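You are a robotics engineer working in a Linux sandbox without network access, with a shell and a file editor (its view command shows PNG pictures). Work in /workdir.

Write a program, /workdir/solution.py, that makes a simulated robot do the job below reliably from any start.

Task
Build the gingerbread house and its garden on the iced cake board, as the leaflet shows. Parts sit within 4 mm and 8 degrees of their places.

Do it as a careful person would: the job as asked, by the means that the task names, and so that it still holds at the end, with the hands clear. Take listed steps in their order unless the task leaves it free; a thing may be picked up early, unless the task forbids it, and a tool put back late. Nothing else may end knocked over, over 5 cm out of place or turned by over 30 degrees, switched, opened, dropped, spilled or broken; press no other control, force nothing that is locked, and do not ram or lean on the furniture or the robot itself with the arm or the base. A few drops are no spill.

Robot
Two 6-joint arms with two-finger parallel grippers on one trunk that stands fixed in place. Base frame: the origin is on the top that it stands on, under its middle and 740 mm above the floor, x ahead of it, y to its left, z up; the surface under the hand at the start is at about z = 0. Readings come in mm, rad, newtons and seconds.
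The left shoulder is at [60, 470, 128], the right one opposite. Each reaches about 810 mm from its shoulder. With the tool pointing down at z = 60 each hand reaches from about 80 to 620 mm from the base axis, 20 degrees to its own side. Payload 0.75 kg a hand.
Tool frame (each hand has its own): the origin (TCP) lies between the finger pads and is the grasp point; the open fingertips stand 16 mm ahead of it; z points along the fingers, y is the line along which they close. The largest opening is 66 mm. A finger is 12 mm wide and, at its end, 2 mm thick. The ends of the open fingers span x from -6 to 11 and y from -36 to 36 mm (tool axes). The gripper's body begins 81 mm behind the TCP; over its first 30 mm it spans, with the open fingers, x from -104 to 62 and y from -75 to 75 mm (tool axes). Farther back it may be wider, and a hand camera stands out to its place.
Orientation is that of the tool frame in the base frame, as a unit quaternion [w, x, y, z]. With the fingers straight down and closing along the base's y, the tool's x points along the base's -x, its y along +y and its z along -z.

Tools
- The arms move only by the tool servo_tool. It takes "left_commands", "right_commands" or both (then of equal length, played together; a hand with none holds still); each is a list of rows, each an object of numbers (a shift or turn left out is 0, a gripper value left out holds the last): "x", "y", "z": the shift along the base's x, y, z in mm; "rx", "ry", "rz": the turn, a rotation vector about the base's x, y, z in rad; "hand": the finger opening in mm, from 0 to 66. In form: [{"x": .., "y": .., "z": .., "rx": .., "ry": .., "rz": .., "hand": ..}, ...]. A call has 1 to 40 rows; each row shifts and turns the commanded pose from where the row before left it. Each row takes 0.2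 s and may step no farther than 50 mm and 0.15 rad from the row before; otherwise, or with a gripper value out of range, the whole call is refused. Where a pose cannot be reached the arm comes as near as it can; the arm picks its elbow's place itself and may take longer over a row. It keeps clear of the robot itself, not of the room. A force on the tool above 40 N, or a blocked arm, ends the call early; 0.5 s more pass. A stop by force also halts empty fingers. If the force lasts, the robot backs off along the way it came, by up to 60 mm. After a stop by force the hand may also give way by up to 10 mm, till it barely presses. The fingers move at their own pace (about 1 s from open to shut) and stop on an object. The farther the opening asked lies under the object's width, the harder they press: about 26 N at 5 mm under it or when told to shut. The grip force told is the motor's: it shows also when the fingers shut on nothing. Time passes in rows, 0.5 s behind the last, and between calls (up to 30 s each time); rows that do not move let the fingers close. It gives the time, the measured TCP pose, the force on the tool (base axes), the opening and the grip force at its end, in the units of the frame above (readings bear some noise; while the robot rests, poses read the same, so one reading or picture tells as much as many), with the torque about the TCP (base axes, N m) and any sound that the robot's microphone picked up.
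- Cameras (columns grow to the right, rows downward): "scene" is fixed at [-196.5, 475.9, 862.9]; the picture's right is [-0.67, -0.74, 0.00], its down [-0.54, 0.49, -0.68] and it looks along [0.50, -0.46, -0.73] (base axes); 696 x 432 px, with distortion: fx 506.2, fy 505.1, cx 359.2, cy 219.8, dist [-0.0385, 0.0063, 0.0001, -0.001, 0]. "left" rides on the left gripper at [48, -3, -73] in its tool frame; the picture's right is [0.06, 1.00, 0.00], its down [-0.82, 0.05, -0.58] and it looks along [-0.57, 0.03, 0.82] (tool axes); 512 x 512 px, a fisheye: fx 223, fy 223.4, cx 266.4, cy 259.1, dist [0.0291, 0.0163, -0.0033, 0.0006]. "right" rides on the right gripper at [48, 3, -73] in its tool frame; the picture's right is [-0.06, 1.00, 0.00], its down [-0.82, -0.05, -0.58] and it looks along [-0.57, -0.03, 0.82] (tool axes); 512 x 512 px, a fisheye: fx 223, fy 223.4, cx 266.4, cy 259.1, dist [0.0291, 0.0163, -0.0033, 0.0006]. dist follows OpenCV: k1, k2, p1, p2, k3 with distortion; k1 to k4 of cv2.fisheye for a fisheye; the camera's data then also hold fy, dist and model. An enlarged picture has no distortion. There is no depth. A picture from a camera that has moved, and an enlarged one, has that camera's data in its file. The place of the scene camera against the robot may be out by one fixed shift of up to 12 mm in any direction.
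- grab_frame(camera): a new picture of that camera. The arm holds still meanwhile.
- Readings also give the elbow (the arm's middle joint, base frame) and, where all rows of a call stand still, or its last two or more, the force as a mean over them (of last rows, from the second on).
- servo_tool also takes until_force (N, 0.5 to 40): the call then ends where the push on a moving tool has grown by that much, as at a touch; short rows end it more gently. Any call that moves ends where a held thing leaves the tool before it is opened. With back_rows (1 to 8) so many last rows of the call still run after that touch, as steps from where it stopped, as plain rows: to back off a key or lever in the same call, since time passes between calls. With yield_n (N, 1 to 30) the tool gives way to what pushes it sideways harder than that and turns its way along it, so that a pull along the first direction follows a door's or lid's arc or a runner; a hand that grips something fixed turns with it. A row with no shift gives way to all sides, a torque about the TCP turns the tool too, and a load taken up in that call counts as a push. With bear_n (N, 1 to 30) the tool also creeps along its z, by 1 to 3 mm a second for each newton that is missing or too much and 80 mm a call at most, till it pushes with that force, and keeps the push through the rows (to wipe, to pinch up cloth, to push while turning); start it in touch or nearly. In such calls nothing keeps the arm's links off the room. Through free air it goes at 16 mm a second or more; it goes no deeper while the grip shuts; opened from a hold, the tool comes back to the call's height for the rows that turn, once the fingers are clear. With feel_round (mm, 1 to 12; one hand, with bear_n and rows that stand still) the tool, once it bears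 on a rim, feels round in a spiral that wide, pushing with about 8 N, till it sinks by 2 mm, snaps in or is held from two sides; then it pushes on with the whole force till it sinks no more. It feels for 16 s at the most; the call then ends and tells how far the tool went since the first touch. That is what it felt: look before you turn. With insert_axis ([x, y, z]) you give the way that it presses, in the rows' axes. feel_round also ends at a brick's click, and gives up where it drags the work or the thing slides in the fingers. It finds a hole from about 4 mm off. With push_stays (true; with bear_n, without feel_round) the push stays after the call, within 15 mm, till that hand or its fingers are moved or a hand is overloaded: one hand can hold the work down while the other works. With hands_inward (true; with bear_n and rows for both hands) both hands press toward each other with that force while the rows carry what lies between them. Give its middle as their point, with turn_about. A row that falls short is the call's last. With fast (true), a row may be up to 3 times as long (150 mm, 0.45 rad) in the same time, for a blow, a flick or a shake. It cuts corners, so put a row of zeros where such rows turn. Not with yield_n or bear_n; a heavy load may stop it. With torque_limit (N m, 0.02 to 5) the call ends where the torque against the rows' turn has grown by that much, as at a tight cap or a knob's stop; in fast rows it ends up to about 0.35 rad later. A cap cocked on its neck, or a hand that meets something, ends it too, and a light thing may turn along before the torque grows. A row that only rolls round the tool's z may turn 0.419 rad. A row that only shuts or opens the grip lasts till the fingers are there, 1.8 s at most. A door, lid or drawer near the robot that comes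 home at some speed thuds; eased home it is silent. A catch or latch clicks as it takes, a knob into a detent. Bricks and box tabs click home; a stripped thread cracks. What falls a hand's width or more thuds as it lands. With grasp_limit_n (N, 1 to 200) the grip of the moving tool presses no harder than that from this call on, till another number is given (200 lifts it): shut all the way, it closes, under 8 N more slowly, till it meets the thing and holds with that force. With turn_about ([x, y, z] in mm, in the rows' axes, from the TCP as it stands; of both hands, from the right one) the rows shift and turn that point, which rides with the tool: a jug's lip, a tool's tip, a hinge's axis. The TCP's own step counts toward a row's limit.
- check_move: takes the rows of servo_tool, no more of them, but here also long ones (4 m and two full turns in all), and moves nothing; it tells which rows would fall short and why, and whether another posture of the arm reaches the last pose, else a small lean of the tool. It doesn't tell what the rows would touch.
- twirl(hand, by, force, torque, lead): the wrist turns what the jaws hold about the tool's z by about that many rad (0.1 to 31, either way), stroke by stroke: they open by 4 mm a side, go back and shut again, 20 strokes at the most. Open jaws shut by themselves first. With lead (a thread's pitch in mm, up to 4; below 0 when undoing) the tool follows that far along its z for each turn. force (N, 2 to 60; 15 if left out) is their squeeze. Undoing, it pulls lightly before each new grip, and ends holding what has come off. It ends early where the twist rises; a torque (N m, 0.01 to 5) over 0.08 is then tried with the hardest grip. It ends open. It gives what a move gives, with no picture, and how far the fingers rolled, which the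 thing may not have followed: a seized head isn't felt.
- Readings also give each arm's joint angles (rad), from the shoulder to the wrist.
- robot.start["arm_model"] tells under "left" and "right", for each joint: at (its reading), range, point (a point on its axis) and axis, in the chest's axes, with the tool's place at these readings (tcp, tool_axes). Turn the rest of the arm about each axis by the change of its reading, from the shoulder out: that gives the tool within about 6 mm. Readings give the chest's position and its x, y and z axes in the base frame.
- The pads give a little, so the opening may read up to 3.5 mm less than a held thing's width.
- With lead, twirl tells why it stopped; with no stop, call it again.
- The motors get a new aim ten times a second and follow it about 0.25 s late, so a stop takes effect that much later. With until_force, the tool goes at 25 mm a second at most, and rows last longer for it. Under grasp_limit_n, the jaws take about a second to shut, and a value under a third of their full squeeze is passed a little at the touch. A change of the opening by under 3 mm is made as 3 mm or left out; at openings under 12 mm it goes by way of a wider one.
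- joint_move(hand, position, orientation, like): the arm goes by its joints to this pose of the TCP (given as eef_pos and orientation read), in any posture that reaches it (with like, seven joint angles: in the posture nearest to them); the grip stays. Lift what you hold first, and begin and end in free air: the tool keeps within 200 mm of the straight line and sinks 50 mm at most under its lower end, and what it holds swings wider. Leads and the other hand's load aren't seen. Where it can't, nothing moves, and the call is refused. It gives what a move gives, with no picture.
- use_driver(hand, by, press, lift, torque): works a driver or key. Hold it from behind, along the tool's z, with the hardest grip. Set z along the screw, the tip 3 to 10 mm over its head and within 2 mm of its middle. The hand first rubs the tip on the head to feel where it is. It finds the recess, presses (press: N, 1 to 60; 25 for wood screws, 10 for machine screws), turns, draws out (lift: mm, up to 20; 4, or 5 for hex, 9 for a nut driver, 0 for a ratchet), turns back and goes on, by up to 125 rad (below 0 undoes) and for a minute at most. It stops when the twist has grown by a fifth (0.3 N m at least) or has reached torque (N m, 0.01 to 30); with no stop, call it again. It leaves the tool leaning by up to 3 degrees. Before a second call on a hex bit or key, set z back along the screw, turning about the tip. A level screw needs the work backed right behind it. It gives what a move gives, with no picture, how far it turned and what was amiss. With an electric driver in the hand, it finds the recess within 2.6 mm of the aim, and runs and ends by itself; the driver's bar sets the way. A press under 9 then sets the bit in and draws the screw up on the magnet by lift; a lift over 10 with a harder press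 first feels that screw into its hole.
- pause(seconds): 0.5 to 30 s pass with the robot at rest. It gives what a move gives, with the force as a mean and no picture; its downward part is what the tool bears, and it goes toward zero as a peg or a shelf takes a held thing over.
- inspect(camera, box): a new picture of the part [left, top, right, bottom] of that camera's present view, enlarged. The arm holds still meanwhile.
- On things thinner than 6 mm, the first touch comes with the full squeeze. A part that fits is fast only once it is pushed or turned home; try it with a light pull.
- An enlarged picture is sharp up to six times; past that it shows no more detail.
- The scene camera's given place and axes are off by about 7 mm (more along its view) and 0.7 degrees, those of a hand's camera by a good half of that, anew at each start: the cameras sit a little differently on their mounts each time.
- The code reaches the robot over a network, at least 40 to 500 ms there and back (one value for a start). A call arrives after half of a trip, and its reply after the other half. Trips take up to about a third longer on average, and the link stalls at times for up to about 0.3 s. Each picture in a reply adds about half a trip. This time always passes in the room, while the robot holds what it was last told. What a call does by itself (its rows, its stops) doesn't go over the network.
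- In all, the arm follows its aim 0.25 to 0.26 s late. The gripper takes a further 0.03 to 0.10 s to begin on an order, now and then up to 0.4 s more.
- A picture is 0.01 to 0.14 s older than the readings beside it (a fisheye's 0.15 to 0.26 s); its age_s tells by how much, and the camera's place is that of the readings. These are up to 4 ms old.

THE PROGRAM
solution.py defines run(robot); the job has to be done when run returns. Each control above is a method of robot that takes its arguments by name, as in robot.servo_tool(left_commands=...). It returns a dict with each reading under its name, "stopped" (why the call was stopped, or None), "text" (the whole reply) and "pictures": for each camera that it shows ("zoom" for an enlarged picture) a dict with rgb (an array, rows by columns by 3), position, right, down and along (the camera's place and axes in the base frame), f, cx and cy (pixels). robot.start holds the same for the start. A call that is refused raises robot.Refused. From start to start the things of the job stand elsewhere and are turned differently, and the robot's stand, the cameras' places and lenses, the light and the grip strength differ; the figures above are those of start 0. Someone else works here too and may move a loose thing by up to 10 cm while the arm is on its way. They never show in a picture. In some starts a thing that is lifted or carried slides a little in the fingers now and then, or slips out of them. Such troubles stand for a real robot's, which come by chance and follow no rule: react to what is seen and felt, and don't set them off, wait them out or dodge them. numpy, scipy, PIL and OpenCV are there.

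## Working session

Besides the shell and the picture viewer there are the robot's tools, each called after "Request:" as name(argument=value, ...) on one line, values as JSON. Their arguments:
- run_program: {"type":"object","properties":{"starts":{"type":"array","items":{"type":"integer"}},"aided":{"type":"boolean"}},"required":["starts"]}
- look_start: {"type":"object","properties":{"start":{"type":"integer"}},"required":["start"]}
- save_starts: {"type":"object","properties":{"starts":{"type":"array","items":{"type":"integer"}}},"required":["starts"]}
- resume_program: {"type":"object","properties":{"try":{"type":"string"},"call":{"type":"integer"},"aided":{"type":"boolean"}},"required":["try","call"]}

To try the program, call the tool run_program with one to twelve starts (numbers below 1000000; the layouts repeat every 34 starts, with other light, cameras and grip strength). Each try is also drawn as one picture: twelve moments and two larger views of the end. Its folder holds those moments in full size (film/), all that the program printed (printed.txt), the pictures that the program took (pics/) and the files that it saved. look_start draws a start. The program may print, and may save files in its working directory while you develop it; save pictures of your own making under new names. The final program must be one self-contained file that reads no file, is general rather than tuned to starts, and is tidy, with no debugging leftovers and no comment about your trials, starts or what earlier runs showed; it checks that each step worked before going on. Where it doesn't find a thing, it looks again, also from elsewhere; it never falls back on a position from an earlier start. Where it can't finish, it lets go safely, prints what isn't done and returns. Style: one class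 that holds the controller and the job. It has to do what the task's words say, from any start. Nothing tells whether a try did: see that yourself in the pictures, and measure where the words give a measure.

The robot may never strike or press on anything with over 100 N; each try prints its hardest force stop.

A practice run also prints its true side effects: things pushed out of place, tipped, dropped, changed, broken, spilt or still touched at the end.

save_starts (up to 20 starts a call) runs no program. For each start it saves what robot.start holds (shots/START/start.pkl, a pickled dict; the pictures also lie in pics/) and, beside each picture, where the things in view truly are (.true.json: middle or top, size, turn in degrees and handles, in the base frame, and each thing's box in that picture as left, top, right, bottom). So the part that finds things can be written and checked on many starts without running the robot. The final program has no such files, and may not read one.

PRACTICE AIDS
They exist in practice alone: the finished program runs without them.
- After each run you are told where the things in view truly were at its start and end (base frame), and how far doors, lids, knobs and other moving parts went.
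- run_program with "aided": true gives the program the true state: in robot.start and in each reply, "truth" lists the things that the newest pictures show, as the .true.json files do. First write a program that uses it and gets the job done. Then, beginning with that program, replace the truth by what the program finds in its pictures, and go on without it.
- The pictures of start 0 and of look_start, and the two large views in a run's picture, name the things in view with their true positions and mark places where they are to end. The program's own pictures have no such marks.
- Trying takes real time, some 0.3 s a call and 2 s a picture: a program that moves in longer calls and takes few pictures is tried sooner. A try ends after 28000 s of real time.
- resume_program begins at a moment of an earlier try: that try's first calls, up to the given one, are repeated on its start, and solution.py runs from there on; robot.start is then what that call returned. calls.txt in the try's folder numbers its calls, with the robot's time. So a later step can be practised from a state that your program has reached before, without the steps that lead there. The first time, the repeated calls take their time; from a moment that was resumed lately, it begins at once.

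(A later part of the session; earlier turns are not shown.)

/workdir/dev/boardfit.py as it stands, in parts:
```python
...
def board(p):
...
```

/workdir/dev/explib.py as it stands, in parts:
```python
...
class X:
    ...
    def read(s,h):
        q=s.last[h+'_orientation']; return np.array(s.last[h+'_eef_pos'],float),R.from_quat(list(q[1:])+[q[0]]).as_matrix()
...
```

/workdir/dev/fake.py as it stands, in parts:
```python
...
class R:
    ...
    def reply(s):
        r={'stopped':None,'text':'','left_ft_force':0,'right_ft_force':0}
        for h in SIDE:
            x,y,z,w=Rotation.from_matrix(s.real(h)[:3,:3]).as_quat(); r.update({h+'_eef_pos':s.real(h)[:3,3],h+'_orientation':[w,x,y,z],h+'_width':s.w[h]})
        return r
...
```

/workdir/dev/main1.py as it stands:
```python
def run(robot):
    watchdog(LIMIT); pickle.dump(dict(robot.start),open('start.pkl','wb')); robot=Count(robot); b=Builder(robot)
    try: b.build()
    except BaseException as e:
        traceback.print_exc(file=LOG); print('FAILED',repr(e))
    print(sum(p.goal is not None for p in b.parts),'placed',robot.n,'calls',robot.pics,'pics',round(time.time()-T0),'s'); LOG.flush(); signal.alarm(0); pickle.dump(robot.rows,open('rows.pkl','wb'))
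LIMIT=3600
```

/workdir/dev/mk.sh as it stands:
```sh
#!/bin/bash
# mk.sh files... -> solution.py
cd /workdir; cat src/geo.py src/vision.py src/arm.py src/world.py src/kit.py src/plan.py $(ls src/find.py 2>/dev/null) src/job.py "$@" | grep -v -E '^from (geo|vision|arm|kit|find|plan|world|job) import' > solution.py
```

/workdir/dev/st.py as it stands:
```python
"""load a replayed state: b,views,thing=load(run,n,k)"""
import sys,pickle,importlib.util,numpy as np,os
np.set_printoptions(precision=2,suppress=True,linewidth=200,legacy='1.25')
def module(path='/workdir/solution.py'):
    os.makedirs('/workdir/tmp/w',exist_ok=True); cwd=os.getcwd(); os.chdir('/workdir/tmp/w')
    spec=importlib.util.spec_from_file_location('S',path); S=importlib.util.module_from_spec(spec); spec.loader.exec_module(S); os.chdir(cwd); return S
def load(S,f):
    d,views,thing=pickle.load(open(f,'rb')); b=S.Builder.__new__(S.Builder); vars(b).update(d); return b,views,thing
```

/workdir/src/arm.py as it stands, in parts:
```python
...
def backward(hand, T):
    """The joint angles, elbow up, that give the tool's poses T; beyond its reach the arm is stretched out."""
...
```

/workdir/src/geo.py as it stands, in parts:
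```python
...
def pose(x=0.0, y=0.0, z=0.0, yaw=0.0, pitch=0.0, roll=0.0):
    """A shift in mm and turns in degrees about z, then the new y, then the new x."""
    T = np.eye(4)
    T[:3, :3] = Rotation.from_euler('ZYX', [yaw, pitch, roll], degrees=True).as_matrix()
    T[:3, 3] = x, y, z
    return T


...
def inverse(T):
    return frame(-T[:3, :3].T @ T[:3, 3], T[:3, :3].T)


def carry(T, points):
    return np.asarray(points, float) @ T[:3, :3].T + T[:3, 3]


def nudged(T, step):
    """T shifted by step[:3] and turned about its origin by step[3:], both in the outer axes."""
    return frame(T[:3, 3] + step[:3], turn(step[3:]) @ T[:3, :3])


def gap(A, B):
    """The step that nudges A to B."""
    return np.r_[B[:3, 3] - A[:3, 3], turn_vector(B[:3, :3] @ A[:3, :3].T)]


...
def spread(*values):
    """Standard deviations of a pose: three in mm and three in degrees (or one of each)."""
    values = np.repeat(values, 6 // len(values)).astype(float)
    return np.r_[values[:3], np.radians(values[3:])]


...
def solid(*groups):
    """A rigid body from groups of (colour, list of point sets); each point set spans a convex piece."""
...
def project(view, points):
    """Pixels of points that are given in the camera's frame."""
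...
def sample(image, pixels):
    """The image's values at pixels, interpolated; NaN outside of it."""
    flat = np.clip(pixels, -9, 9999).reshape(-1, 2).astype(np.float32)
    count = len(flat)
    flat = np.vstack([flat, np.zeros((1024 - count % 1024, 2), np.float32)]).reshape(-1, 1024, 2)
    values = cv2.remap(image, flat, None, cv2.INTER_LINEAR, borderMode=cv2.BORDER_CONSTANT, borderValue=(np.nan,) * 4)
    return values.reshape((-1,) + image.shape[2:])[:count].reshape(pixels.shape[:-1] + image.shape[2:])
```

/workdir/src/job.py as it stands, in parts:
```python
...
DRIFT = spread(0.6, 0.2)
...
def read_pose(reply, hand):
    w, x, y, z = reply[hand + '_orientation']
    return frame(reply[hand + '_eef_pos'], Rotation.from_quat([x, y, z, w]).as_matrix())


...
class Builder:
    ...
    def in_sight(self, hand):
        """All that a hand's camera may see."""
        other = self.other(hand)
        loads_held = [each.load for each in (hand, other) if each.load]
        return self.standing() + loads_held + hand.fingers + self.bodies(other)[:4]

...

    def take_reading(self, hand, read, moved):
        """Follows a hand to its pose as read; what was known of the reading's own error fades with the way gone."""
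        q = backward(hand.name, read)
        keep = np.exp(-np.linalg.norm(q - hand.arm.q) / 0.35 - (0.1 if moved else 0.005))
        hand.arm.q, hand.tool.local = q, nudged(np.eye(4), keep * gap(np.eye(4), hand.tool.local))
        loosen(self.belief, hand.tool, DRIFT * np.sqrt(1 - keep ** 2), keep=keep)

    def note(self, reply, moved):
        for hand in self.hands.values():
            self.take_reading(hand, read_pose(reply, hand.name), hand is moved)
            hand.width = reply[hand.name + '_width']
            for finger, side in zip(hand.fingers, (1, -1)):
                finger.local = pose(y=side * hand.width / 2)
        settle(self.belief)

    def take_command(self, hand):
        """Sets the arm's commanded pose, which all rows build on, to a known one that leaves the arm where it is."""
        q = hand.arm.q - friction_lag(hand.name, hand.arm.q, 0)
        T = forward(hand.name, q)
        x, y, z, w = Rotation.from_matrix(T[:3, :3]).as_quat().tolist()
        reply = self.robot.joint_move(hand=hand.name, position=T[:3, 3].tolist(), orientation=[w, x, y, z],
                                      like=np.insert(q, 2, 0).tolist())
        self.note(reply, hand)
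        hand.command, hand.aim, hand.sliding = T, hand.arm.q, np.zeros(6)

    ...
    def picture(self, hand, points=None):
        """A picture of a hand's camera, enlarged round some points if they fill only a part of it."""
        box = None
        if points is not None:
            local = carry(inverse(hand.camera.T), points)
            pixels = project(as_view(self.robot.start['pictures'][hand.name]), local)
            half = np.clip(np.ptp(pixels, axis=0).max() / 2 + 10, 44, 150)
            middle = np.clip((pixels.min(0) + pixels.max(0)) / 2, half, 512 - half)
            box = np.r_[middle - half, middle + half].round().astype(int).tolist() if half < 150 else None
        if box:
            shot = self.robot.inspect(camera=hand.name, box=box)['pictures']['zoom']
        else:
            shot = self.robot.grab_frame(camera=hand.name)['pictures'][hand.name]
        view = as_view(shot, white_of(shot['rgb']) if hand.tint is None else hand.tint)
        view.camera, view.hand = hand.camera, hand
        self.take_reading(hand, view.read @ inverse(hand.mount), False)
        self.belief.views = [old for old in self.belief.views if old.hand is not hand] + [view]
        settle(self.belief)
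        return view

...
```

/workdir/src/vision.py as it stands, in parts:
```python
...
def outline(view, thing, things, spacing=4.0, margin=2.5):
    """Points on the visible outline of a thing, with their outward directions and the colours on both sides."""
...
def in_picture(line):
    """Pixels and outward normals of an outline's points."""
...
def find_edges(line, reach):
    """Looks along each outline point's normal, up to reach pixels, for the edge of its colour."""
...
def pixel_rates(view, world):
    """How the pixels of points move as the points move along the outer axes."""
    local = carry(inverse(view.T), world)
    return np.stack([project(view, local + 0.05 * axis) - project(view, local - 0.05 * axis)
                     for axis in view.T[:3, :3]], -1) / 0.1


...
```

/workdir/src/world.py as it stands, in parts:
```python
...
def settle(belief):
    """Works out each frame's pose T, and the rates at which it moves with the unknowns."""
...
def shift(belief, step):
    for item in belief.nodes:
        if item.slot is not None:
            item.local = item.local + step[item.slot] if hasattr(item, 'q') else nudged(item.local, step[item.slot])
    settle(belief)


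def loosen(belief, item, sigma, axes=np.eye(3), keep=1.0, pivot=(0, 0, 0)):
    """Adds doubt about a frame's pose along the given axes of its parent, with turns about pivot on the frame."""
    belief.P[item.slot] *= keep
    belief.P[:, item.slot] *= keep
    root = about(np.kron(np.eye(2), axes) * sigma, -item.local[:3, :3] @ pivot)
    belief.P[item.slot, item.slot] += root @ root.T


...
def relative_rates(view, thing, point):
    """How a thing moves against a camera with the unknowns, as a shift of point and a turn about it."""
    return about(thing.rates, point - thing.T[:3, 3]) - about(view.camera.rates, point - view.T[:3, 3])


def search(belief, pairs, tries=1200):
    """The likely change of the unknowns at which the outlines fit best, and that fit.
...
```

```bash
cd /workdir && python3 - <<'E'
s=open('src/job.py').read()
s=s.replace("        self.take_reading(hand, view.read @ inverse(hand.mount), False)\n","")
old=s[s.index("    def take_reading("):s.index("    def take_command(")]
new='''    def note(self, reply, moved):
        """Follows the hands to their poses as read; what was known of a reading's own error fades with the way gone."""
        for hand in self.hands.values():
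            q = backward(hand.name, read_pose(reply, hand.name))
            keep = np.exp(-np.linalg.norm(q - hand.arm.q) / 0.35 - (0.03 if hand is moved else 0.005))
            hand.arm.q, hand.tool.local = q, nudged(np.eye(4), keep * gap(np.eye(4), hand.tool.local))
            loosen(self.belief, hand.tool, DRIFT * np.sqrt(1 - keep ** 2), keep=keep)
            hand.width = reply[hand.name + '_width']
            for finger, side in zip(hand.fingers, (1, -1)):
                finger.local = pose(y=side * hand.width / 2)
        settle(self.belief)

'''
s=s.replace(old,new); open('src/job.py','w').write(s)
E
dev/mk.sh dev/devjob.py dev/main1.py
cat > tmp/a.py <<'E'
import sys; sys.path.insert(0,'/workdir/dev')
from st import *
S=module()
import cv2
def evidence(belief, lines, scale, power):
    H, g = np.zeros_like(belief.P), np.zeros(len(belief.P))
    for line in lines:
        if line.found.any():
            view, normals = line.view, line.normals[line.found]
            points = S.carry(line.thing.T, line.points[line.found])
            local = S.carry(S.inverse(view.T), points)
            miss = ((line.targets[line.found] - S.project(view, local)) * normals).sum(1)
            pull = np.einsum('nk,nkj->nj', normals, S.pixel_rates(view, points))
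            J = np.c_[pull, np.cross(points - line.thing.T[:3, 3], pull)]
            noise = 0.6 ** 2 + (0.25 * view.f / np.linalg.norm(local, axis=1)) ** 2
            weight = 1 / (1 + miss ** 2 / (scale ** 2 + noise / 3)) ** power / (noise + scale ** 2)
            rate = S.relative_rates(view, line.thing, line.thing.T[:3, 3])
            H += rate.T @ (J.T @ (J * weight[:, None])) @ rate
            g += rate.T @ (J.T @ (weight * miss))
    return H, g
def refine(belief,pairs,moved,plan):
    for reach,scale,power in plan:
        lines = [S.find_edges(S.outline(*pair), reach) for pair in pairs]
        for _ in range(3):
            H, g = evidence(belief, lines, scale,power)
            after = np.linalg.solve(np.eye(len(g)) + belief.P @ H, belief.P)
            step = after @ (g + H @ moved) - moved
            S.shift(belief, step); moved = moved + step
    return lines
plans={'old':[(5,1.25,2),(3,.75,2),(2,.5,2)],'soft':[(7,3,1),(5,2,1),(4,1.25,1),(3,.75,2),(2,.5,2)],'soft2':[(6,2.5,1),(4,1.5,1),(3,.8,2)]}
for f in sys.argv[1:]:
  for name,plan in plans.items():
    b,views,thing=load(S,f'tmp/rp_014_start36/{f}.pkl')
    pairs=[(v,thing,b.in_sight(v.hand)) for v in views]
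    step,q=S.search(b.belief,pairs); S.shift(b.belief,step); lines=refine(b.belief,pairs,step,plan)
    lines=[S.find_edges(S.outline(*p),3) for p in pairs]
    T=S.inverse(b.board.T)@thing.T
    print(f,name,thing.name,'q %.2f'%q,['%d/%d %.2f'%(l.found.sum(),len(l.found),np.median(np.abs(l.offsets[l.found]))) for l in lines if l.found.any()],S.carry(T,thing.body.middle),S.Rotation.from_matrix(T[:3,:3]).as_euler('ZYX',degrees=True),[S.gap(np.eye(4),v.hand.tool.local)*[1,1,1,57,57,57] for v in views])
E
python3 tmp/a.py m429_0 m431_4 m435_4 m450_4 m455_4
```

```text
m429_0 old roof q 0.75 ['118/164 0.52', '222/230 0.19'] [ 39.64  41.73 128.08] [90.5  -1.49 44.15] [array([ 0.  , -0.7 , -0.11,  0.09, -0.05,  0.04]), array([ 0.27,  0.04, -0.66, -0.07, -0.03, -0.08])]
m429_0 soft roof q 0.75 ['126/171 0.62', '222/229 0.16'] [ 39.66  41.58 127.95] [90.61 -1.59 44.15] [array([-0.01, -0.74, -0.12,  0.12, -0.02,  0.04]), array([ 0.29,  0.03, -0.7 , -0.1 , -0.  , -0.05])]
m429_0 soft2 roof q 0.75 ['125/170 0.63', '222/229 0.17'] [ 39.67  41.65 127.9 ] [90.57 -1.55 44.2 ] [array([-0.02, -0.79, -0.14,  0.13,  0.  ,  0.03]), array([ 0.33,  0.04, -0.73, -0.11,  0.01, -0.03])]
m431_4 old roof q 0.79 ['119/165 0.56', '165/175 0.16'] [ 40.19  42.21 128.32] [90.56 -1.59 43.9 ] [array([ 0.14, -0.92, -0.3 ,  0.24, -0.37,  0.01]), array([-0.02, -0.28, -0.25,  0.09, -0.01, -0.14])]
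m431_4 soft roof q 0.79 ['119/165 0.56', '165/175 0.16'] [ 40.19  42.21 128.32] [90.56 -1.59 43.9 ] [array([ 0.14, -0.92, -0.3 ,  0.24, -0.37,  0.01]), array([-0.02, -0.28, -0.25,  0.09, -0.01, -0.14])]
m431_4 soft2 roof q 0.79 ['119/165 0.56', '165/175 0.16'] [ 40.19  42.2  128.32] [90.56 -1.59 43.9 ] [array([ 0.14, -0.92, -0.31,  0.25, -0.37,  0.01]), array([-0.02, -0.28, -0.25,  0.09, -0.01, -0.14])]
m435_4 old roof q 0.80 ['122/163 0.59', '147/159 0.11'] [ 37.39  42.1  122.94] [90.5  -0.23 45.03] [array([ 0.13, -0.6 , -0.2 ,  0.27, -0.32, -0.  ]), array([-0.21, -0.15, -0.06,  0.09,  0.  , -0.09])]
m435_4 soft roof q 0.80 ['121/163 0.58', '147/159 0.11'] [ 37.39  42.1  122.94] [90.5  -0.23 45.03] [array([ 0.13, -0.61, -0.2 ,  0.27, -0.32, -0.  ]), array([-0.21, -0.15, -0.06,  0.09,  0.  , -0.09])]
m435_4 soft2 roof q 0.80 ['124/163 0.61', '149/159 0.12'] [ 37.41  42.11 122.92] [90.51 -0.22 45.02] [array([ 0.14, -0.63, -0.19,  0.26, -0.32, -0.  ]), array([-0.21, -0.15, -0.09,  0.09,  0.  , -0.09])]
m450_4 old roof q 0.69 ['82/169 1.62', '95/124 0.27'] [ 38.28  41.61 100.99] [92.03  1.06 37.53] [array([-0.21, -0.61, -0.  ,  0.2 , -0.14,  0.12]), array([-0.28, -0.37, -0.14,  0.11,  0.07, -0.03])]
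m450_4 soft roof q 0.69 ['109/169 1.14', '124/145 0.24'] [ 39.47  41.9  102.65] [91.79 -1.47 37.44] [array([-0.14, -0.49, -0.12,  0.24, -0.19,  0.1 ]), array([-0.28, -0.19, -0.1 ,  0.15,  0.08, -0.08])]
m450_4 soft2 roof q 0.69 ['102/170 1.11', '124/143 0.21'] [ 39.63  41.88 102.61] [91.6  -1.39 37.49] [array([-0.16, -0.51, -0.11,  0.24, -0.18,  0.1 ]), array([-0.25, -0.22, -0.12,  0.14,  0.07, -0.07])]
m455_4 old roof q 0.72 ['128/233 0.75', '103/142 0.33'] [ 38.87  43.14 101.89] [92.14  0.08 39.08] [array([-0.35, -0.71, -0.05,  0.23, -0.12,  0.16]), array([-0.33, -0.41,  0.18,  0.12,  0.06, -0.01])]
m455_4 soft roof q 0.72 ['223/241 0.20', '162/167 0.31'] [ 42.41  43.84 103.28] [88.59 -1.24 39.29] [array([-0.42, -0.8 ,  0.05,  0.2 , -0.1 ,  0.17]), array([-0.3 , -0.38,  0.31,  0.13,  0.05, -0.  ])]
m455_4 soft2 roof q 0.72 ['222/241 0.21', '162/167 0.31'] [ 42.41  43.84 103.29] [88.58 -1.25 39.29] [array([-0.42, -0.8 ,  0.05,  0.2 , -0.1 ,  0.17]), array([-0.3 , -0.39,  0.32,  0.13,  0.04, -0.01])]
```

```bash
cd /workdir && cat >> tmp/a.py <<'E'
for f in ['m429_0','m435_4','m455_4']:
  for which in ([0],[1],[0,1]):
    b,views,thing=load(S,f'tmp/rp_014_start36/{f}.pkl')
    S.loosen(b.belief,thing,S.spread(3,3)); S.settle(b.belief)
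    pairs=[(views[k],thing,b.in_sight(views[k].hand)) for k in which]
    step,q=S.search(b.belief,pairs); S.shift(b.belief,step); lines=refine(b.belief,pairs,step,plans['soft'])
    lines=[S.find_edges(S.outline(*p),3) for p in pairs]
    T=S.inverse(b.board.T)@thing.T
    print(f,which,'q %.2f'%q,['%d/%d %.2f'%(l.found.sum(),len(l.found),np.median(np.abs(l.offsets[l.found]))) for l in lines if l.found.any()],S.carry(T,thing.body.middle),S.Rotation.from_matrix(T[:3,:3]).as_euler('ZYX',degrees=True), 'local',thing.local[:3,3])
print([ (h.name,S.gap(h.mount,h.camera.local)*[1,1,1,57,57,57],np.degrees(h.arm.local)) for h in b.hands.values()])
E
python3 tmp/a.py; grep CAL runs/014_start*/log.txt | cut -c1-260
```

```text
m429_0 [0] q 0.73 ['133/174 0.33'] [ 38.98  39.19 126.71] [91.01 -1.05 47.75] local [-0.39  1.49 27.51]
m429_0 [1] q 0.88 ['222/230 0.18'] [ 40.42  42.69 128.03] [90.52 -1.64 44.16] local [-1.   -1.99 25.32]
m429_0 [0, 1] q 0.76 ['125/172 0.57', '224/231 0.16'] [ 39.63  41.32 127.95] [90.6  -1.63 44.13] local [-0.93  0.46 26.16]
m435_4 [0] q 0.76 ['130/169 0.31'] [ 36.78  40.29 121.02] [90.77 -0.1  48.71] local [-0.38  1.57 27.47]
m435_4 [1] q 0.96 ['149/159 0.13'] [ 38.12  42.91 122.62] [90.41 -0.23 45.15] local [-0.77 -0.99 25.23]
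m435_4 [0, 1] q 0.80 ['122/162 0.51', '148/159 0.15'] [ 37.34  41.98 122.95] [90.58 -0.27 45.02] local [-1.08  0.15 25.61]
m455_4 [0] q 0.83 ['222/239 0.14'] [ 42.58  43.82 103.56] [88.49 -1.31 39.05] local [35.4  44.21 94.71]
m455_4 [1] q 0.93 ['171/178 0.23'] [ 40.87  40.59 104.31] [86.98 -0.13 39.38] local [33.65 40.99 95.5 ]
m455_4 [0, 1] q 0.85 ['218/240 0.22', '162/167 0.35'] [ 42.51  43.91 103.3 ] [88.54 -1.24 39.34] local [35.29 44.28 94.48]
[('left', array([ 4.71, -2.75, -2.97, -0.3 ,  0.21,  0.18]), array([ 0.34, -0.15,  0.08,  0.26, -1.52,  2.41,  0.  , -0.09,  0.1 ,  0.05])), ('right', array([ 0.66,  2.04,  7.61,  0.07, -0.44,  0.41]), array([-1.14,  0.01, -0.14,  1.34,  1.23, -0.83,  0.01, -0.04, -0.2 ,  0.09]))]
runs/014_start36/log.txt:[27 43s] CAL left 7 [0.88 0.81 0.74] [ 0.03 -0.04 -0.01  0.4  -1.58  2.29 -0.01  0.    0.19  0.05] [ 4.63 -3.14 -3.   -0.45  0.26  0.  ]
runs/014_start36/log.txt:[50 82s] CAL right 7 [0.98 0.96 1.  ] [-1.12 -0.23  0.21  1.42  1.03 -0.65  0.02  0.03  0.08  0.22] [ 0.54  2.03  7.54  0.07 -0.34  0.41]
runs/014_start37/log.txt:[25 40s] CAL left 6 [0.93 0.89 0.84] [-0.19 -0.09 -0.09  0.86 -0.55  1.27  0.02  0.23  0.01 -0.15] [-4.94  2.55  3.79  0.21  0.2  -0.45]
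runs/014_start37/log.txt:[46 76s] CAL right 6 [1.07 1.06 1.02] [ 0.44 -0.46  0.56 -0.99 -2.29  2.05  0.01 -0.01  0.1  -0.1 ] [ 2.6  -0.52 -6.1   0.16  0.16  0.22]
runs/014_start38/log.txt:[25 41s] CAL left 6 [0.94 0.94 0.91] [ 0.62  0.25 -0.28 -0.09 -0.67  2.76 -0.02  0.14 -0.07 -0.13] [-1.34 -2.85 -5.23  0.06  0.1   0.05]
runs/014_start38/log.txt:[46 79s] CAL right 6 [0.99 0.99 0.95] [-1.   -0.05 -1.04  0.37  0.56  0.08  0.03 -0.14  0.27  0.29] [-5.08  2.3  13.33  0.02  0.26  0.24]
runs/014_start39/log.txt:[25 38s] CAL left 6 [0.93 0.88 0.82] [-0.95 -0.29  0.12  0.48  1.01 -2.14  0.01 -0.    0.25 -0.  ] [-1.76  1.76  6.99  0.31  0.29 -0.16]
runs/014_start39/log.txt:[46 72s] CAL right 6 [1.15 1.12 1.06] [-0.3  -0.11  0.07  0.48  1.26 -1.6   0.04  0.1   0.09  0.23] [ 0.15  1.72  0.2   0.14  0.3  -0.  ]
```

```bash
cd /workdir && cat >> dev/st.py <<'E'
import cv2
def draw(S,view,lines,scale=2,box=None):
    im=cv2.resize(np.ascontiguousarray(view.raw[:,:,::-1]),None,fx=scale,fy=scale,interpolation=cv2.INTER_CUBIC)
    for l in lines:
        if not len(l.points): continue
        px=S.in_picture(l)[0]
        for k,p in enumerate(px):
            ok=hasattr(l,'found') and l.found[k]; P=lambda p:tuple(np.round(((p+.5)*scale-.5)*16).astype(int))
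            if ok: cv2.line(im,P(p),P(l.targets[k]),(255,255,0),1,cv2.LINE_AA,4)
            cv2.circle(im,P(p),20,(0,220,0) if ok else (255,0,255),-1,cv2.LINE_AA,4)
    return im if box is None else im[box[1]*scale:box[3]*scale,box[0]*scale:box[2]*scale]
E
python3 - <<'E'
s=open('/workdir/tmp/a.py').read(); open('/workdir/tmp/ref.py','w').write(s[:s.index("for f in sys.argv[1:]")])
E
cat > tmp/b.py <<'E'
from ref import *
b,views,thing=load(S,f'tmp/rp_014_start36/m435_4.pkl')
S.loosen(b.belief,thing,S.spread(3,3)); S.settle(b.belief)
pairs=[(views[k],thing,b.in_sight(views[k].hand)) for k in [0]]
step,q=S.search(b.belief,pairs); S.shift(b.belief,step); lines=refine(b.belief,pairs,step,plans['soft'])
lines=[S.find_edges(S.outline(*p),6) for p in pairs]
cv2.imwrite('tmp/m.png',draw(S,views[0],lines,3,(40,90,480,480)))
print(views[0].f,views[0].fy,views[0].cx,views[0].cy,views[0].model,views[0].raw.shape)
E
python3 tmp/b.py
```

```text
266.2 266.2 260.0 359.6 pinhole (512, 512, 3)
```

View /workdir/tmp/m.png

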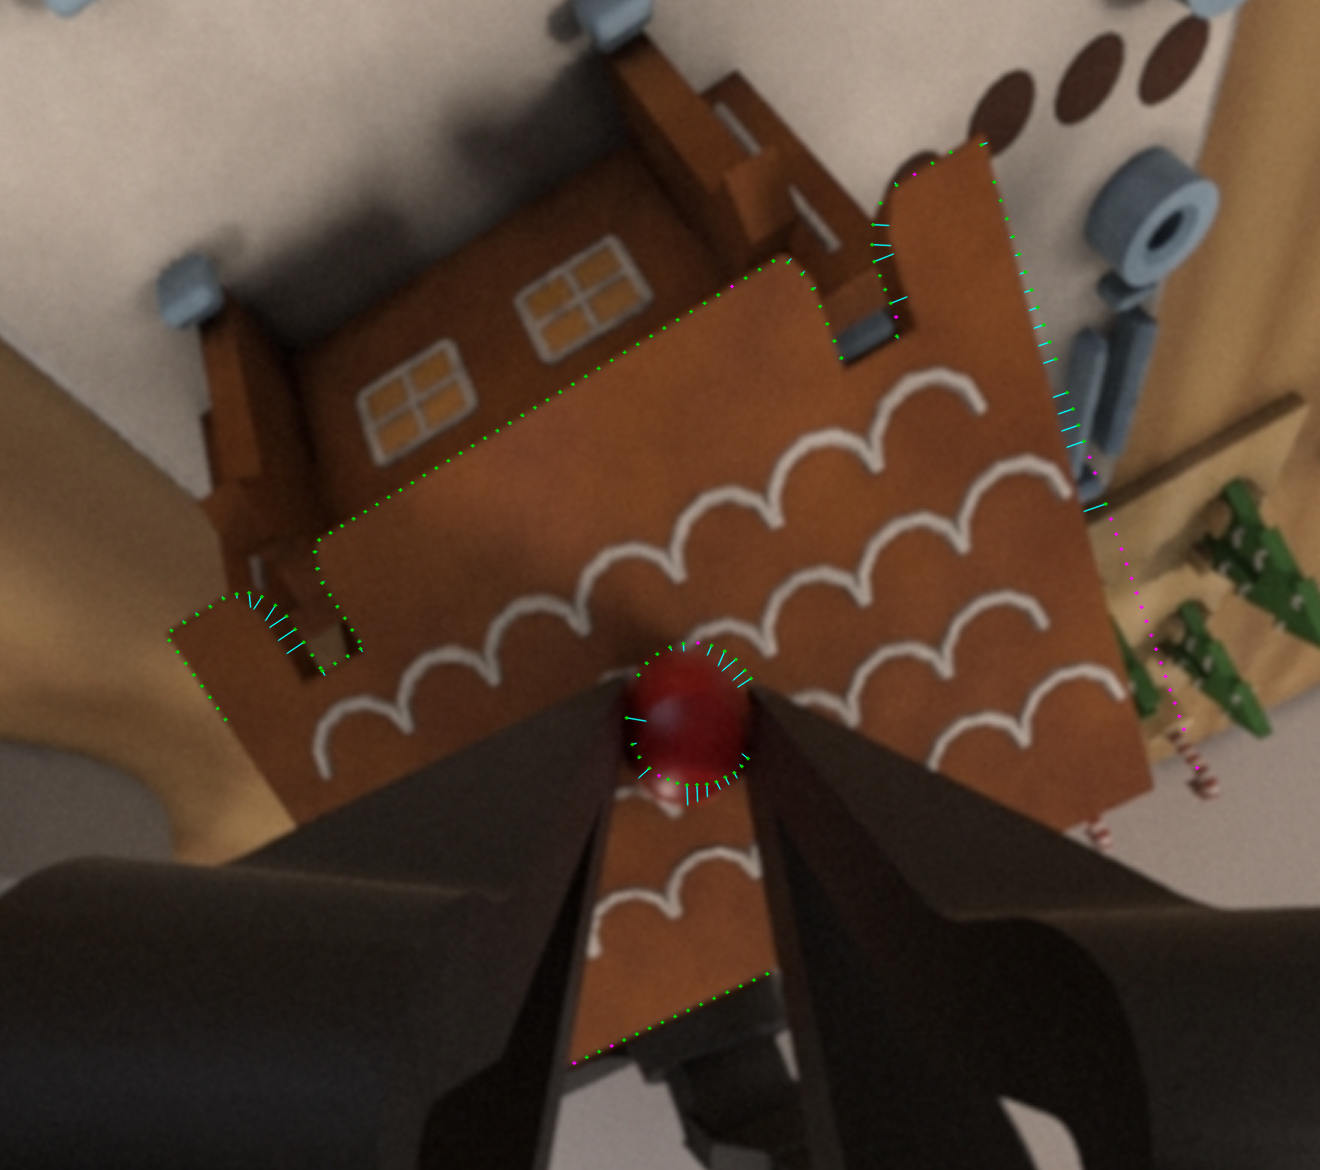

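```bash
cd /workdir && cat > tmp/b.py <<'E'
from ref import *
b,views,thing=load(S,f'tmp/rp_014_start36/m435_4.pkl')
S.loosen(b.belief,thing,S.spread(3,3)); S.settle(b.belief)
pairs=[(views[k],thing,b.in_sight(views[k].hand)) for k in [1]]
step,q=S.search(b.belief,pairs); S.shift(b.belief,step); lines=refine(b.belief,pairs,step,plans['soft'])
pairs=[(views[k],thing,b.in_sight(views[k].hand)) for k in [0]]
lines=[S.find_edges(S.outline(*p),6) for p in pairs]
a=draw(S,views[0],lines,2,(40,90,480,480))
lines=refine(b.belief,pairs,step*0,[(10,5,1)]*2+plans['soft'])
T=S.inverse(b.board.T)@thing.T
print(['%d/%d %.2f'%(l.found.sum(),len(l.found),np.median(np.abs(l.offsets[l.found]))) for l in lines if l.found.any()],S.carry(T,thing.body.middle),S.Rotation.from_matrix(T[:3,:3]).as_euler('ZYX',degrees=True), 'local',thing.local[:3,3])
lines=[S.find_edges(S.outline(*p),6) for p in pairs]
cv2.imwrite('tmp/m.png',np.hstack([a,draw(S,views[0],lines,2,(40,90,480,480))]))
E
python3 tmp/b.py
```

```text
['115/161 0.44'] [ 36.74  40.73 121.98] [89.93 -1.13 45.82] local [-0.69  1.03 26.74]
```

View /workdir/tmp/m.png

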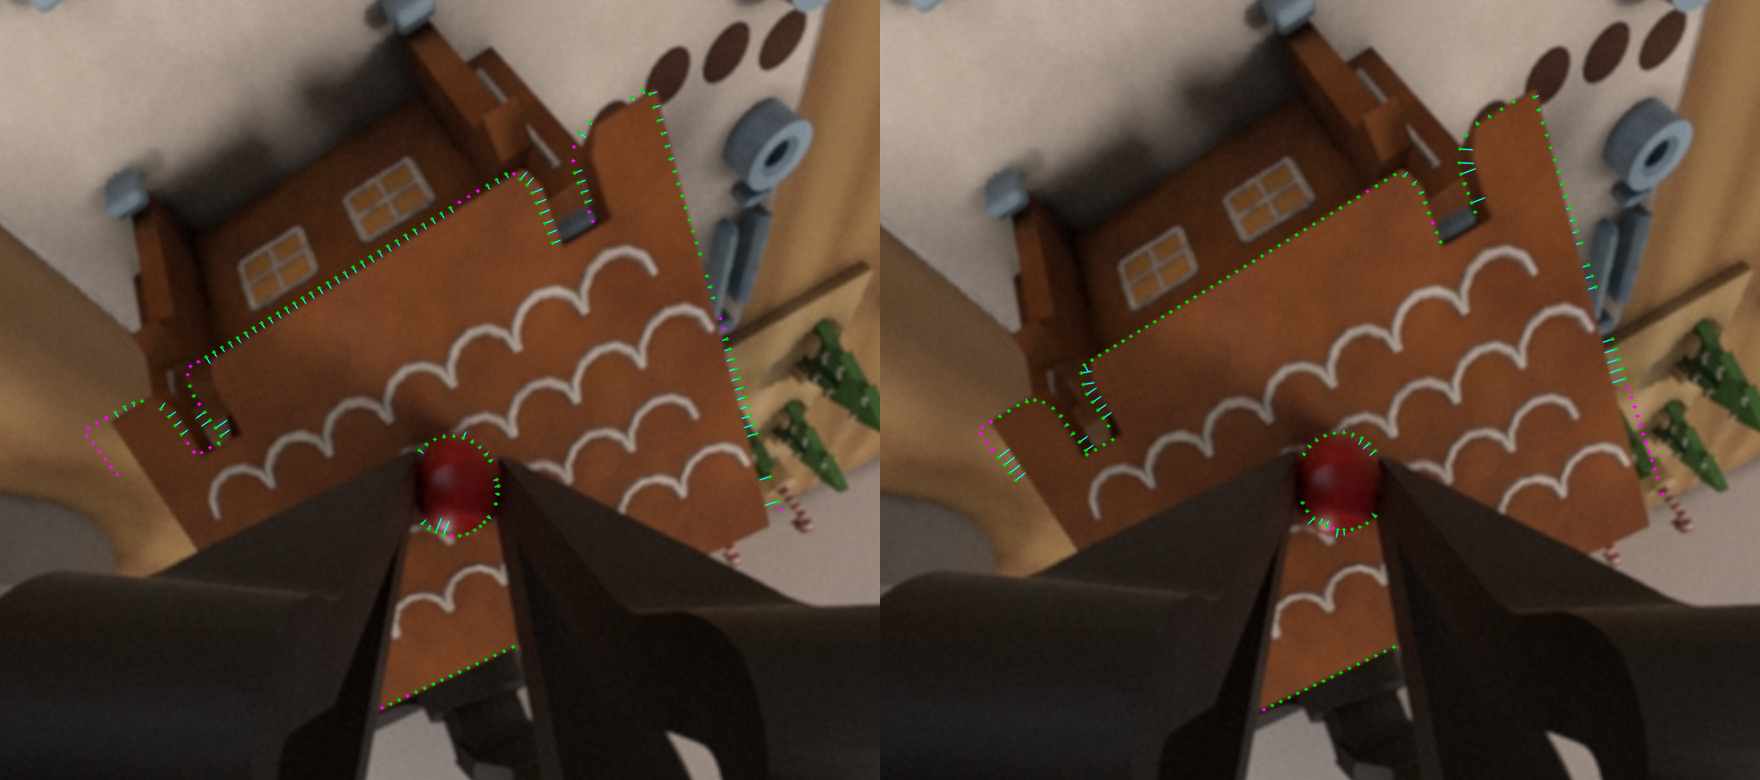

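```bash
cd /workdir && cat > tmp/c.py <<'E'
import numpy as np
P=lambda x,y:np.array([(40+(x+.5)/3-.5-260.0)/266.2,(90+(y+.5)/3-.5-359.6)/266.2,1])
A,B,C=P(985,135),P(1152,786),P(167,633)
D=np.cross(np.cross(C,P(295,825)),np.cross(B,P(570,1065))); D/=D[2]
v1=np.cross(np.cross(A,C),np.cross(B,D)); v2=np.cross(np.cross(A,B),np.cross(C,D)); v1/=np.linalg.norm(v1); v2/=np.linalg.norm(v2)
print('angle',np.degrees(np.arccos(v1@v2))); n=np.cross(v1,v2)
a,b,c,d=[p/(p@n) for p in (A,B,C,D)]; k=115.2/np.linalg.norm(a-c); print(k*np.linalg.norm(a-b),k*np.linalg.norm(b-d),[k*p for p in (a,b,c,d)])
E
python3 tmp/c.py; cat > tmp/b.py <<'E'
from ref import *
for f in ('m409_0','m414_0','m429_0','m435_4','m455_4'):
    b,views,thing=load(S,f'tmp/rp_014_start36/{f}.pkl'); v=views[0]
    print(f,v.f,v.cx,v.cy,S.carry(S.inverse(v.T)@thing.T,[[57.6,-41.7,6.65],[57.6,41.7,6.65],[-57.6,-41.7,6.65],[-57.6,41.7,6.65]]).round(1).tolist())
E
python3 tmp/b.py; cat runs/014_start36/pics/$(ls runs/014_start36/pics | grep zoom.json | sort -n | sed -n 60p)
```

```text
angle 93.66443987525486
85.0363015649928 115.20000000000003 [array([ 36.41931996, -75.85110219,  89.76687939]), array([ 71.87956677,  -3.48418267, 116.91043182]), array([-64.93103254, -23.2384748 , 104.96745462]), array([-29.47078573,  49.12844472, 132.11100706])]
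m409_0 365.6 253.7 408.0 [[-67.6, -47.2, 129.1], [-30.3, 23.1, 154.0], [35.3, -97.6, 117.2], [72.6, -27.3, 142.1]]
m414_0 314.7 252.6 366.3 [[-67.2, -32.7, 114.4], [-29.7, 37.1, 140.6], [35.7, -81.9, 98.2], [73.2, -12.2, 124.4]]
m429_0 278.4 256.3 335.4 [[-67.4, -21.3, 101.4], [-29.7, 48.4, 127.2], [35.3, -71.0, 85.6], [73.1, -1.2, 111.4]]
m435_4 266.2 260.0 359.6 [[-67.6, -20.6, 102.4], [-28.4, 47.7, 129.9], [34.1, -72.2, 85.5], [73.3, -3.8, 113.0]]
m455_4 377.3 272.9 407.1 [[-72.0, -41.3, 135.1], [-31.9, 21.1, 173.2], [28.8, -92.6, 113.0], [68.9, -30.1, 151.1]]
{"position": [440.5, 139.2, 97.2], "right": [0.526, -0.7138, 0.4624], "down": [-0.2951, 0.3568, 0.8864], "along": [-0.7977, -0.6026, -0.0229], "f": 1236.8, "cx": 198.8, "cy": 432.5, "age_s": 0.246}
```

```bash
cd /workdir && cat > tmp/b.py <<'E'
from ref import *
for f in ('m429_0','m435_4','m450_4','m414_0'):
 for k in (0.93,0.96,1.0,1.04):
  best=[]
  for dz in (0,3,6):
    b,views,thing=load(S,f'tmp/rp_014_start36/{f}.pkl'); v=views[0]; v.f*=k; v.fy*=k
    base=thing.parent.T if thing.parent else np.eye(4)
    thing.local=S.nudged(thing.local,np.r_[base[:3,:3].T@v.T[:3,2]*(dz+100*(k-1)),0,0,0])
    S.loosen(b.belief,thing,S.spread(5,5)); S.settle(b.belief)
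    pairs=[(v,thing,b.in_sight(v.hand))]
    lines=refine(b.belief,pairs,np.zeros(len(b.belief.P)),[(10,5,1)]*3+plans['soft'])
    l=S.find_edges(S.outline(*pairs[0]),3); T=S.inverse(b.board.T)@thing.T
    best.append(((np.abs(l.offsets[l.found])<1).sum()/len(l.found),np.median(np.abs(l.offsets[l.found])),S.carry(T,thing.body.middle),S.Rotation.from_matrix(T[:3,:3]).as_euler('ZYX',degrees=True)))
  print(f,k,*[np.round(x,2) for x in max(best,key=lambda x:x[0])])
E
python3 tmp/b.py
```

```text
m429_0 0.93 0.65 0.34 [ 41.89  38.4  127.73] [90.43 -1.45 40.65]
m429_0 0.96 0.6 0.36 [ 39.5   38.57 127.05] [89.82 -2.44 39.54]
m429_0 1.0 0.62 0.33 [ 38.98  39.19 126.72] [91.02 -1.04 47.74]
m429_0 1.04 0.6 0.38 [ 35.35  39.7  124.9 ] [91.39 -0.91 47.34]
m435_4 0.93 0.63 0.34 [ 39.46  39.64 121.59] [90.31 -0.08 41.88]
m435_4 0.96 0.49 0.49 [ 40.23  40.04 123.87] [89.22 -1.87 45.41]
m435_4 1.0 0.55 0.48 [ 36.66  40.53 121.96] [89.7  -1.42 45.61]
m435_4 1.04 0.6 0.34 [ 33.07  40.83 119.16] [91.03 -0.03 48.49]
m450_4 0.93 0.54 0.42 [ 43.66  38.95 103.29] [91.9  -2.73 40.2 ]
m450_4 0.96 0.51 0.53 [ 41.44  40.36 102.93] [92.21 -2.59 38.43]
m450_4 1.0 0.52 0.31 [ 37.61  39.88 100.24] [92.53 -2.49 39.66]
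m450_4 1.04 0.52 0.28 [ 34.6   40.11 101.11] [88.97 -7.3  30.93]
m414_0 0.93 0.81 0.21 [247.48 166.08  19.78] [-171.1    -0.53    0.68]
m414_0 0.96 0.9 0.18 [247.2  165.01  16.65] [-171.02   -0.32    0.53]
m414_0 1.0 0.89 0.09 [246.78 163.49  12.32] [-170.99   -0.1     0.07]
m414_0 1.04 0.89 0.16 [246.38 162.06   8.16] [-170.91    0.11   -0.18]
```

```bash
cd /workdir && cat > tmp/b.py <<'E'
from ref import *
ims=[]
for f in ('m414_0','m429_0','m435_4','m455_4'):
    b,views,thing=load(S,f'tmp/rp_014_start36/{f}.pkl'); v=views[0]
    pairs=[(x,thing,b.in_sight(x.hand)) for x in views]
    step,q=S.search(b.belief,pairs); S.shift(b.belief,step); lines=refine(b.belief,pairs,step,plans['soft'])
    g=np.stack(np.meshgrid(np.arange(-66,66,.17),np.arange(-50,50,.17),[6.65]),-1)[:,:,0]
    im=np.nan_to_num(S.sample(v.raw.astype(np.float32),S.project(v,S.carry(S.inverse(v.T)@thing.T,g)))).astype(np.uint8)[:,:,::-1].copy()
    cv2.rectangle(im,(int((66-57.6)/.17),int((50-41.7)/.17)),(int((66+57.6)/.17),int((50+41.7)/.17)),(0,255,0),1)
    ims.append(im)
cv2.imwrite('tmp/m.png',np.vstack([np.hstack(ims[:2]),np.hstack(ims[2:])]))
E
python3 tmp/b.py
```

```text
(no output)
```

View /workdir/tmp/m.png

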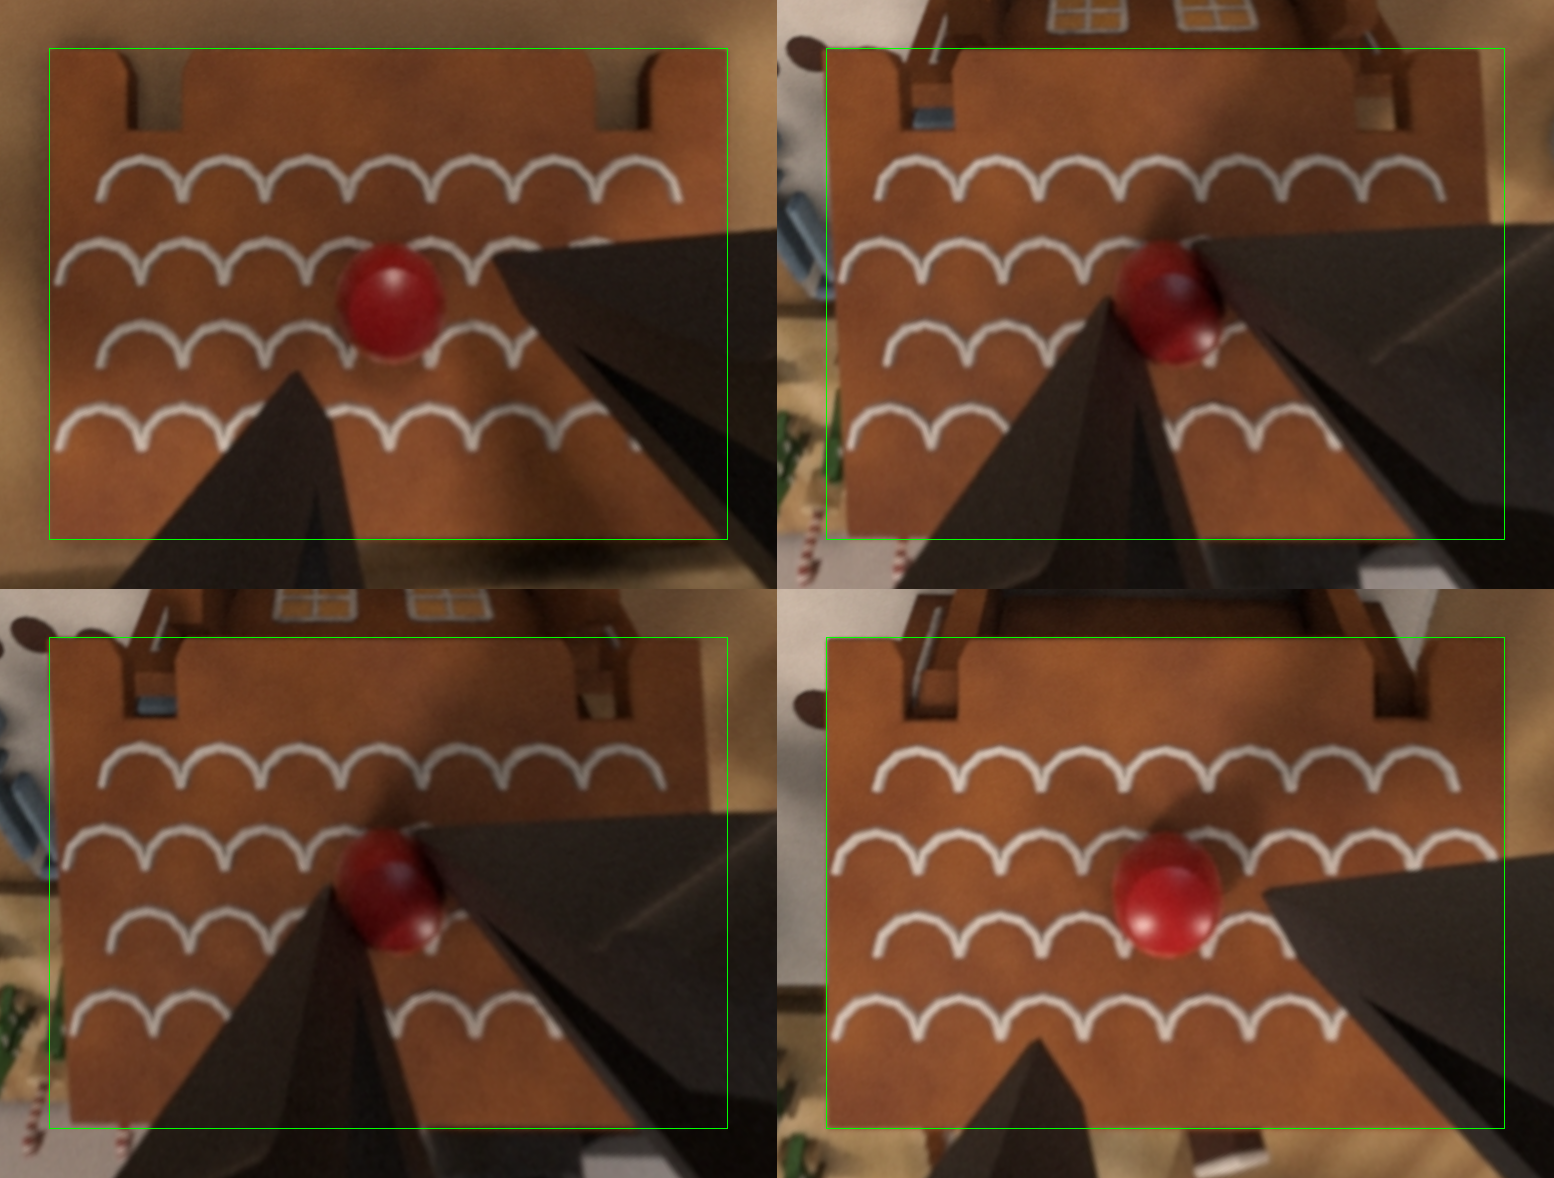

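```bash
cd /workdir && cat > tmp/b.py <<'E'
from ref import *
def squashed(body,local,s):
    axis=local[1,:3]; c=S.carry(S.inverse(local),S.PINCH)
    return S.solid(*[(col,[cl+(s-1)*np.outer((cl-c)@axis,axis)]) for col,cl in zip(body.colours,body.clouds)])
import glob
for f in sorted(glob.glob('tmp/rp_014_start3*/m*.pkl')):
  b,views,thing=load(S,f)
  hand=views[0].hand
  if thing is not hand.load or not f.endswith('_0.pkl') : continue
  out=[]
  for s in (1.0,0.98,0.96,0.95,0.94,0.92):
    b,views,thing=load(S,f); v=views[0]
    thing.body=squashed(thing.body,thing.local,s)
    S.loosen(b.belief,thing,S.spread(1,1)); S.settle(b.belief)
    pairs=[(v,thing,b.in_sight(v.hand)) for v in views]
    step,q=S.search(b.belief,pairs); S.shift(b.belief,step); lines=refine(b.belief,pairs,step,plans['soft'])
    l=S.find_edges(S.outline(*pairs[0]),3); T=S.inverse(b.board.T)@thing.T
    out.append('%.2f:%.2f/%.2f'%(s,(np.abs(l.offsets[l.found])<1).sum()/len(l.found),np.median(np.abs(l.offsets[l.found]))))
    if s==.95: p=S.carry(T,thing.body.middle),S.Rotation.from_matrix(T[:3,:3]).as_euler('ZYX',degrees=True)
  print(f[7:],thing.name,hand.width,hand.grasp.width,*out,*p)
E
timeout 500 python3 tmp/b.py; python3 - <<'E'
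import pickle
rows=pickle.load(open('/workdir/runs/014_start36/rows.pkl','rb'))
for n in (423,424,433,447): print(n,rows[n-1][2]['left_width'],rows[n-1][2]['left_grasp_force'])
for n in (414,429): print([t for t in rows[n-1][2]['truth'] if 'roof' in t['name']])
E
cat runs/014_start36/printed.txt | tail -12
```

```text
014_start36/m139_0.pkl doorway gable 5.5 7.0 1.00:0.70/0.28 0.98:0.76/0.24 0.96:0.80/0.20 0.95:0.76/0.17 0.94:0.80/0.15 0.92:0.78/0.10 [ -0.38   2.16 100.89] [ 0.39  0.11 -0.18]
014_start36/m191_0.pkl wall 5.5 7.0 1.00:0.65/0.28 0.98:0.71/0.24 0.96:0.68/0.16 0.95:0.70/0.11 0.94:0.70/0.20 0.92:0.71/0.21 [ 40.19  40.18 138.03] [-90.33  -0.41  -0.44]
014_start36/m259_0.pkl wall 5.5 7.0 1.00:0.62/0.16 0.98:0.64/0.18 0.96:0.68/0.14 0.95:0.69/0.13 0.94:0.71/0.13 0.92:0.68/0.11 [-42.05  41.97 135.54] [89.87 -0.22  0.5 ]
014_start36/m351_0.pkl door 5.9 7.0 1.00:0.43/0.61 0.98:0.43/0.54 0.96:0.38/0.46 0.95:0.41/0.33 0.94:0.44/0.31 0.92:0.47/0.46 [-20.06 -27.73  67.23] [-89.76  -0.02   0.88]
014_start36/m429_0.pkl roof 15.3 17.4 1.00:0.47/0.58 0.98:0.51/0.58 0.96:0.70/0.45 0.95:0.76/0.30 0.94:0.82/0.20 0.92:0.58/0.67 [ 40.36  40.84 128.27] [89.84 -0.69 44.72]
014_start36/m473_0.pkl roof 15.6 17.4 1.00:0.16/1.15 0.98:0.07/0.61 0.96:0.30/0.23 0.95:0.30/0.23 0.94:0.30/0.27 0.92:0.07/0.79 [ 39.44  43.04 120.58] [-92.06   4.16 -27.89]
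014_start36/m475_0.pkl roof 15.6 17.4 1.00:0.13/1.31 0.98:0.31/0.22 0.96:0.14/0.71 0.95:0.31/0.24 0.94:0.14/0.86 0.92:0.31/0.24 [ 36.96  44.05 123.65] [-93.09   5.95 -28.24]
014_start36/m479_0.pkl roof 15.6 17.4 1.00:0.33/0.26 0.98:0.34/0.18 0.96:0.36/0.18 0.95:0.36/0.17 0.94:0.35/0.16 0.92:0.39/0.16 [ 36.97  44.35 125.85] [-96.22  12.27 -31.33]
014_start39/m140_0.pkl doorway gable 6.0 7.0 1.00:0.88/0.14 0.98:0.83/0.10 0.96:0.82/0.28 0.95:0.84/0.37 0.94:0.71/0.42 0.92:0.58/0.39 [  3.42   5.51 100.73] [-0.1  -0.35  0.15]
423 15.3 15.7
424 15.3 15.4
433 15.3 15.4
447 15.9 17.6
[{'name': 'gingerbread roof', 'centre': [237.0, 357.0, 22.0], 'size': [116.0, 84.0, 24.0], 'yaw': 91.0, 'tilt': 0, 'foot_top_z': [10.0, 35.0]}, {'name': 'gingerbread roof', 'centre': [120.0, 271.0, 12.0], 'size': [116.0, 84.0, 24.0], 'yaw': -85.0, 'tilt': 0, 'foot_top_z': [0.0, 25.0]}]
[{'name': 'gingerbread roof', 'centre': [237.0, 357.0, 22.0], 'size': [116.0, 84.0, 24.0], 'yaw': 91.0, 'tilt': 0, 'foot_top_z': [10.0, 35.0]}, {'name': 'gingerbread roof', 'centre': [224.0, 58.0, 129.0], 'size': [116.0, 84.0, 24.0], 'yaw': 175.0, 'tilt': 45, 'foot_top_z': [90.0, 167.0]}]
roof: the roof does not sit in its place
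roof: the roof does not sit in its place
roof: a move was stopped: stopped in row 6 (right hand): the arm was blocked; the commanded pose is now the measured one
roof: a move was stopped: stopped in row 4 (right hand): the arm was blocked; the commanded pose is now the measured one
roof: a move was stopped: stopped in row 5 (right hand): the arm was blocked; the commanded pose is now the measured one
FAILED KeyboardInterrupt('watchdog')
6 placed 1007 calls 311 pics 2400 s
```

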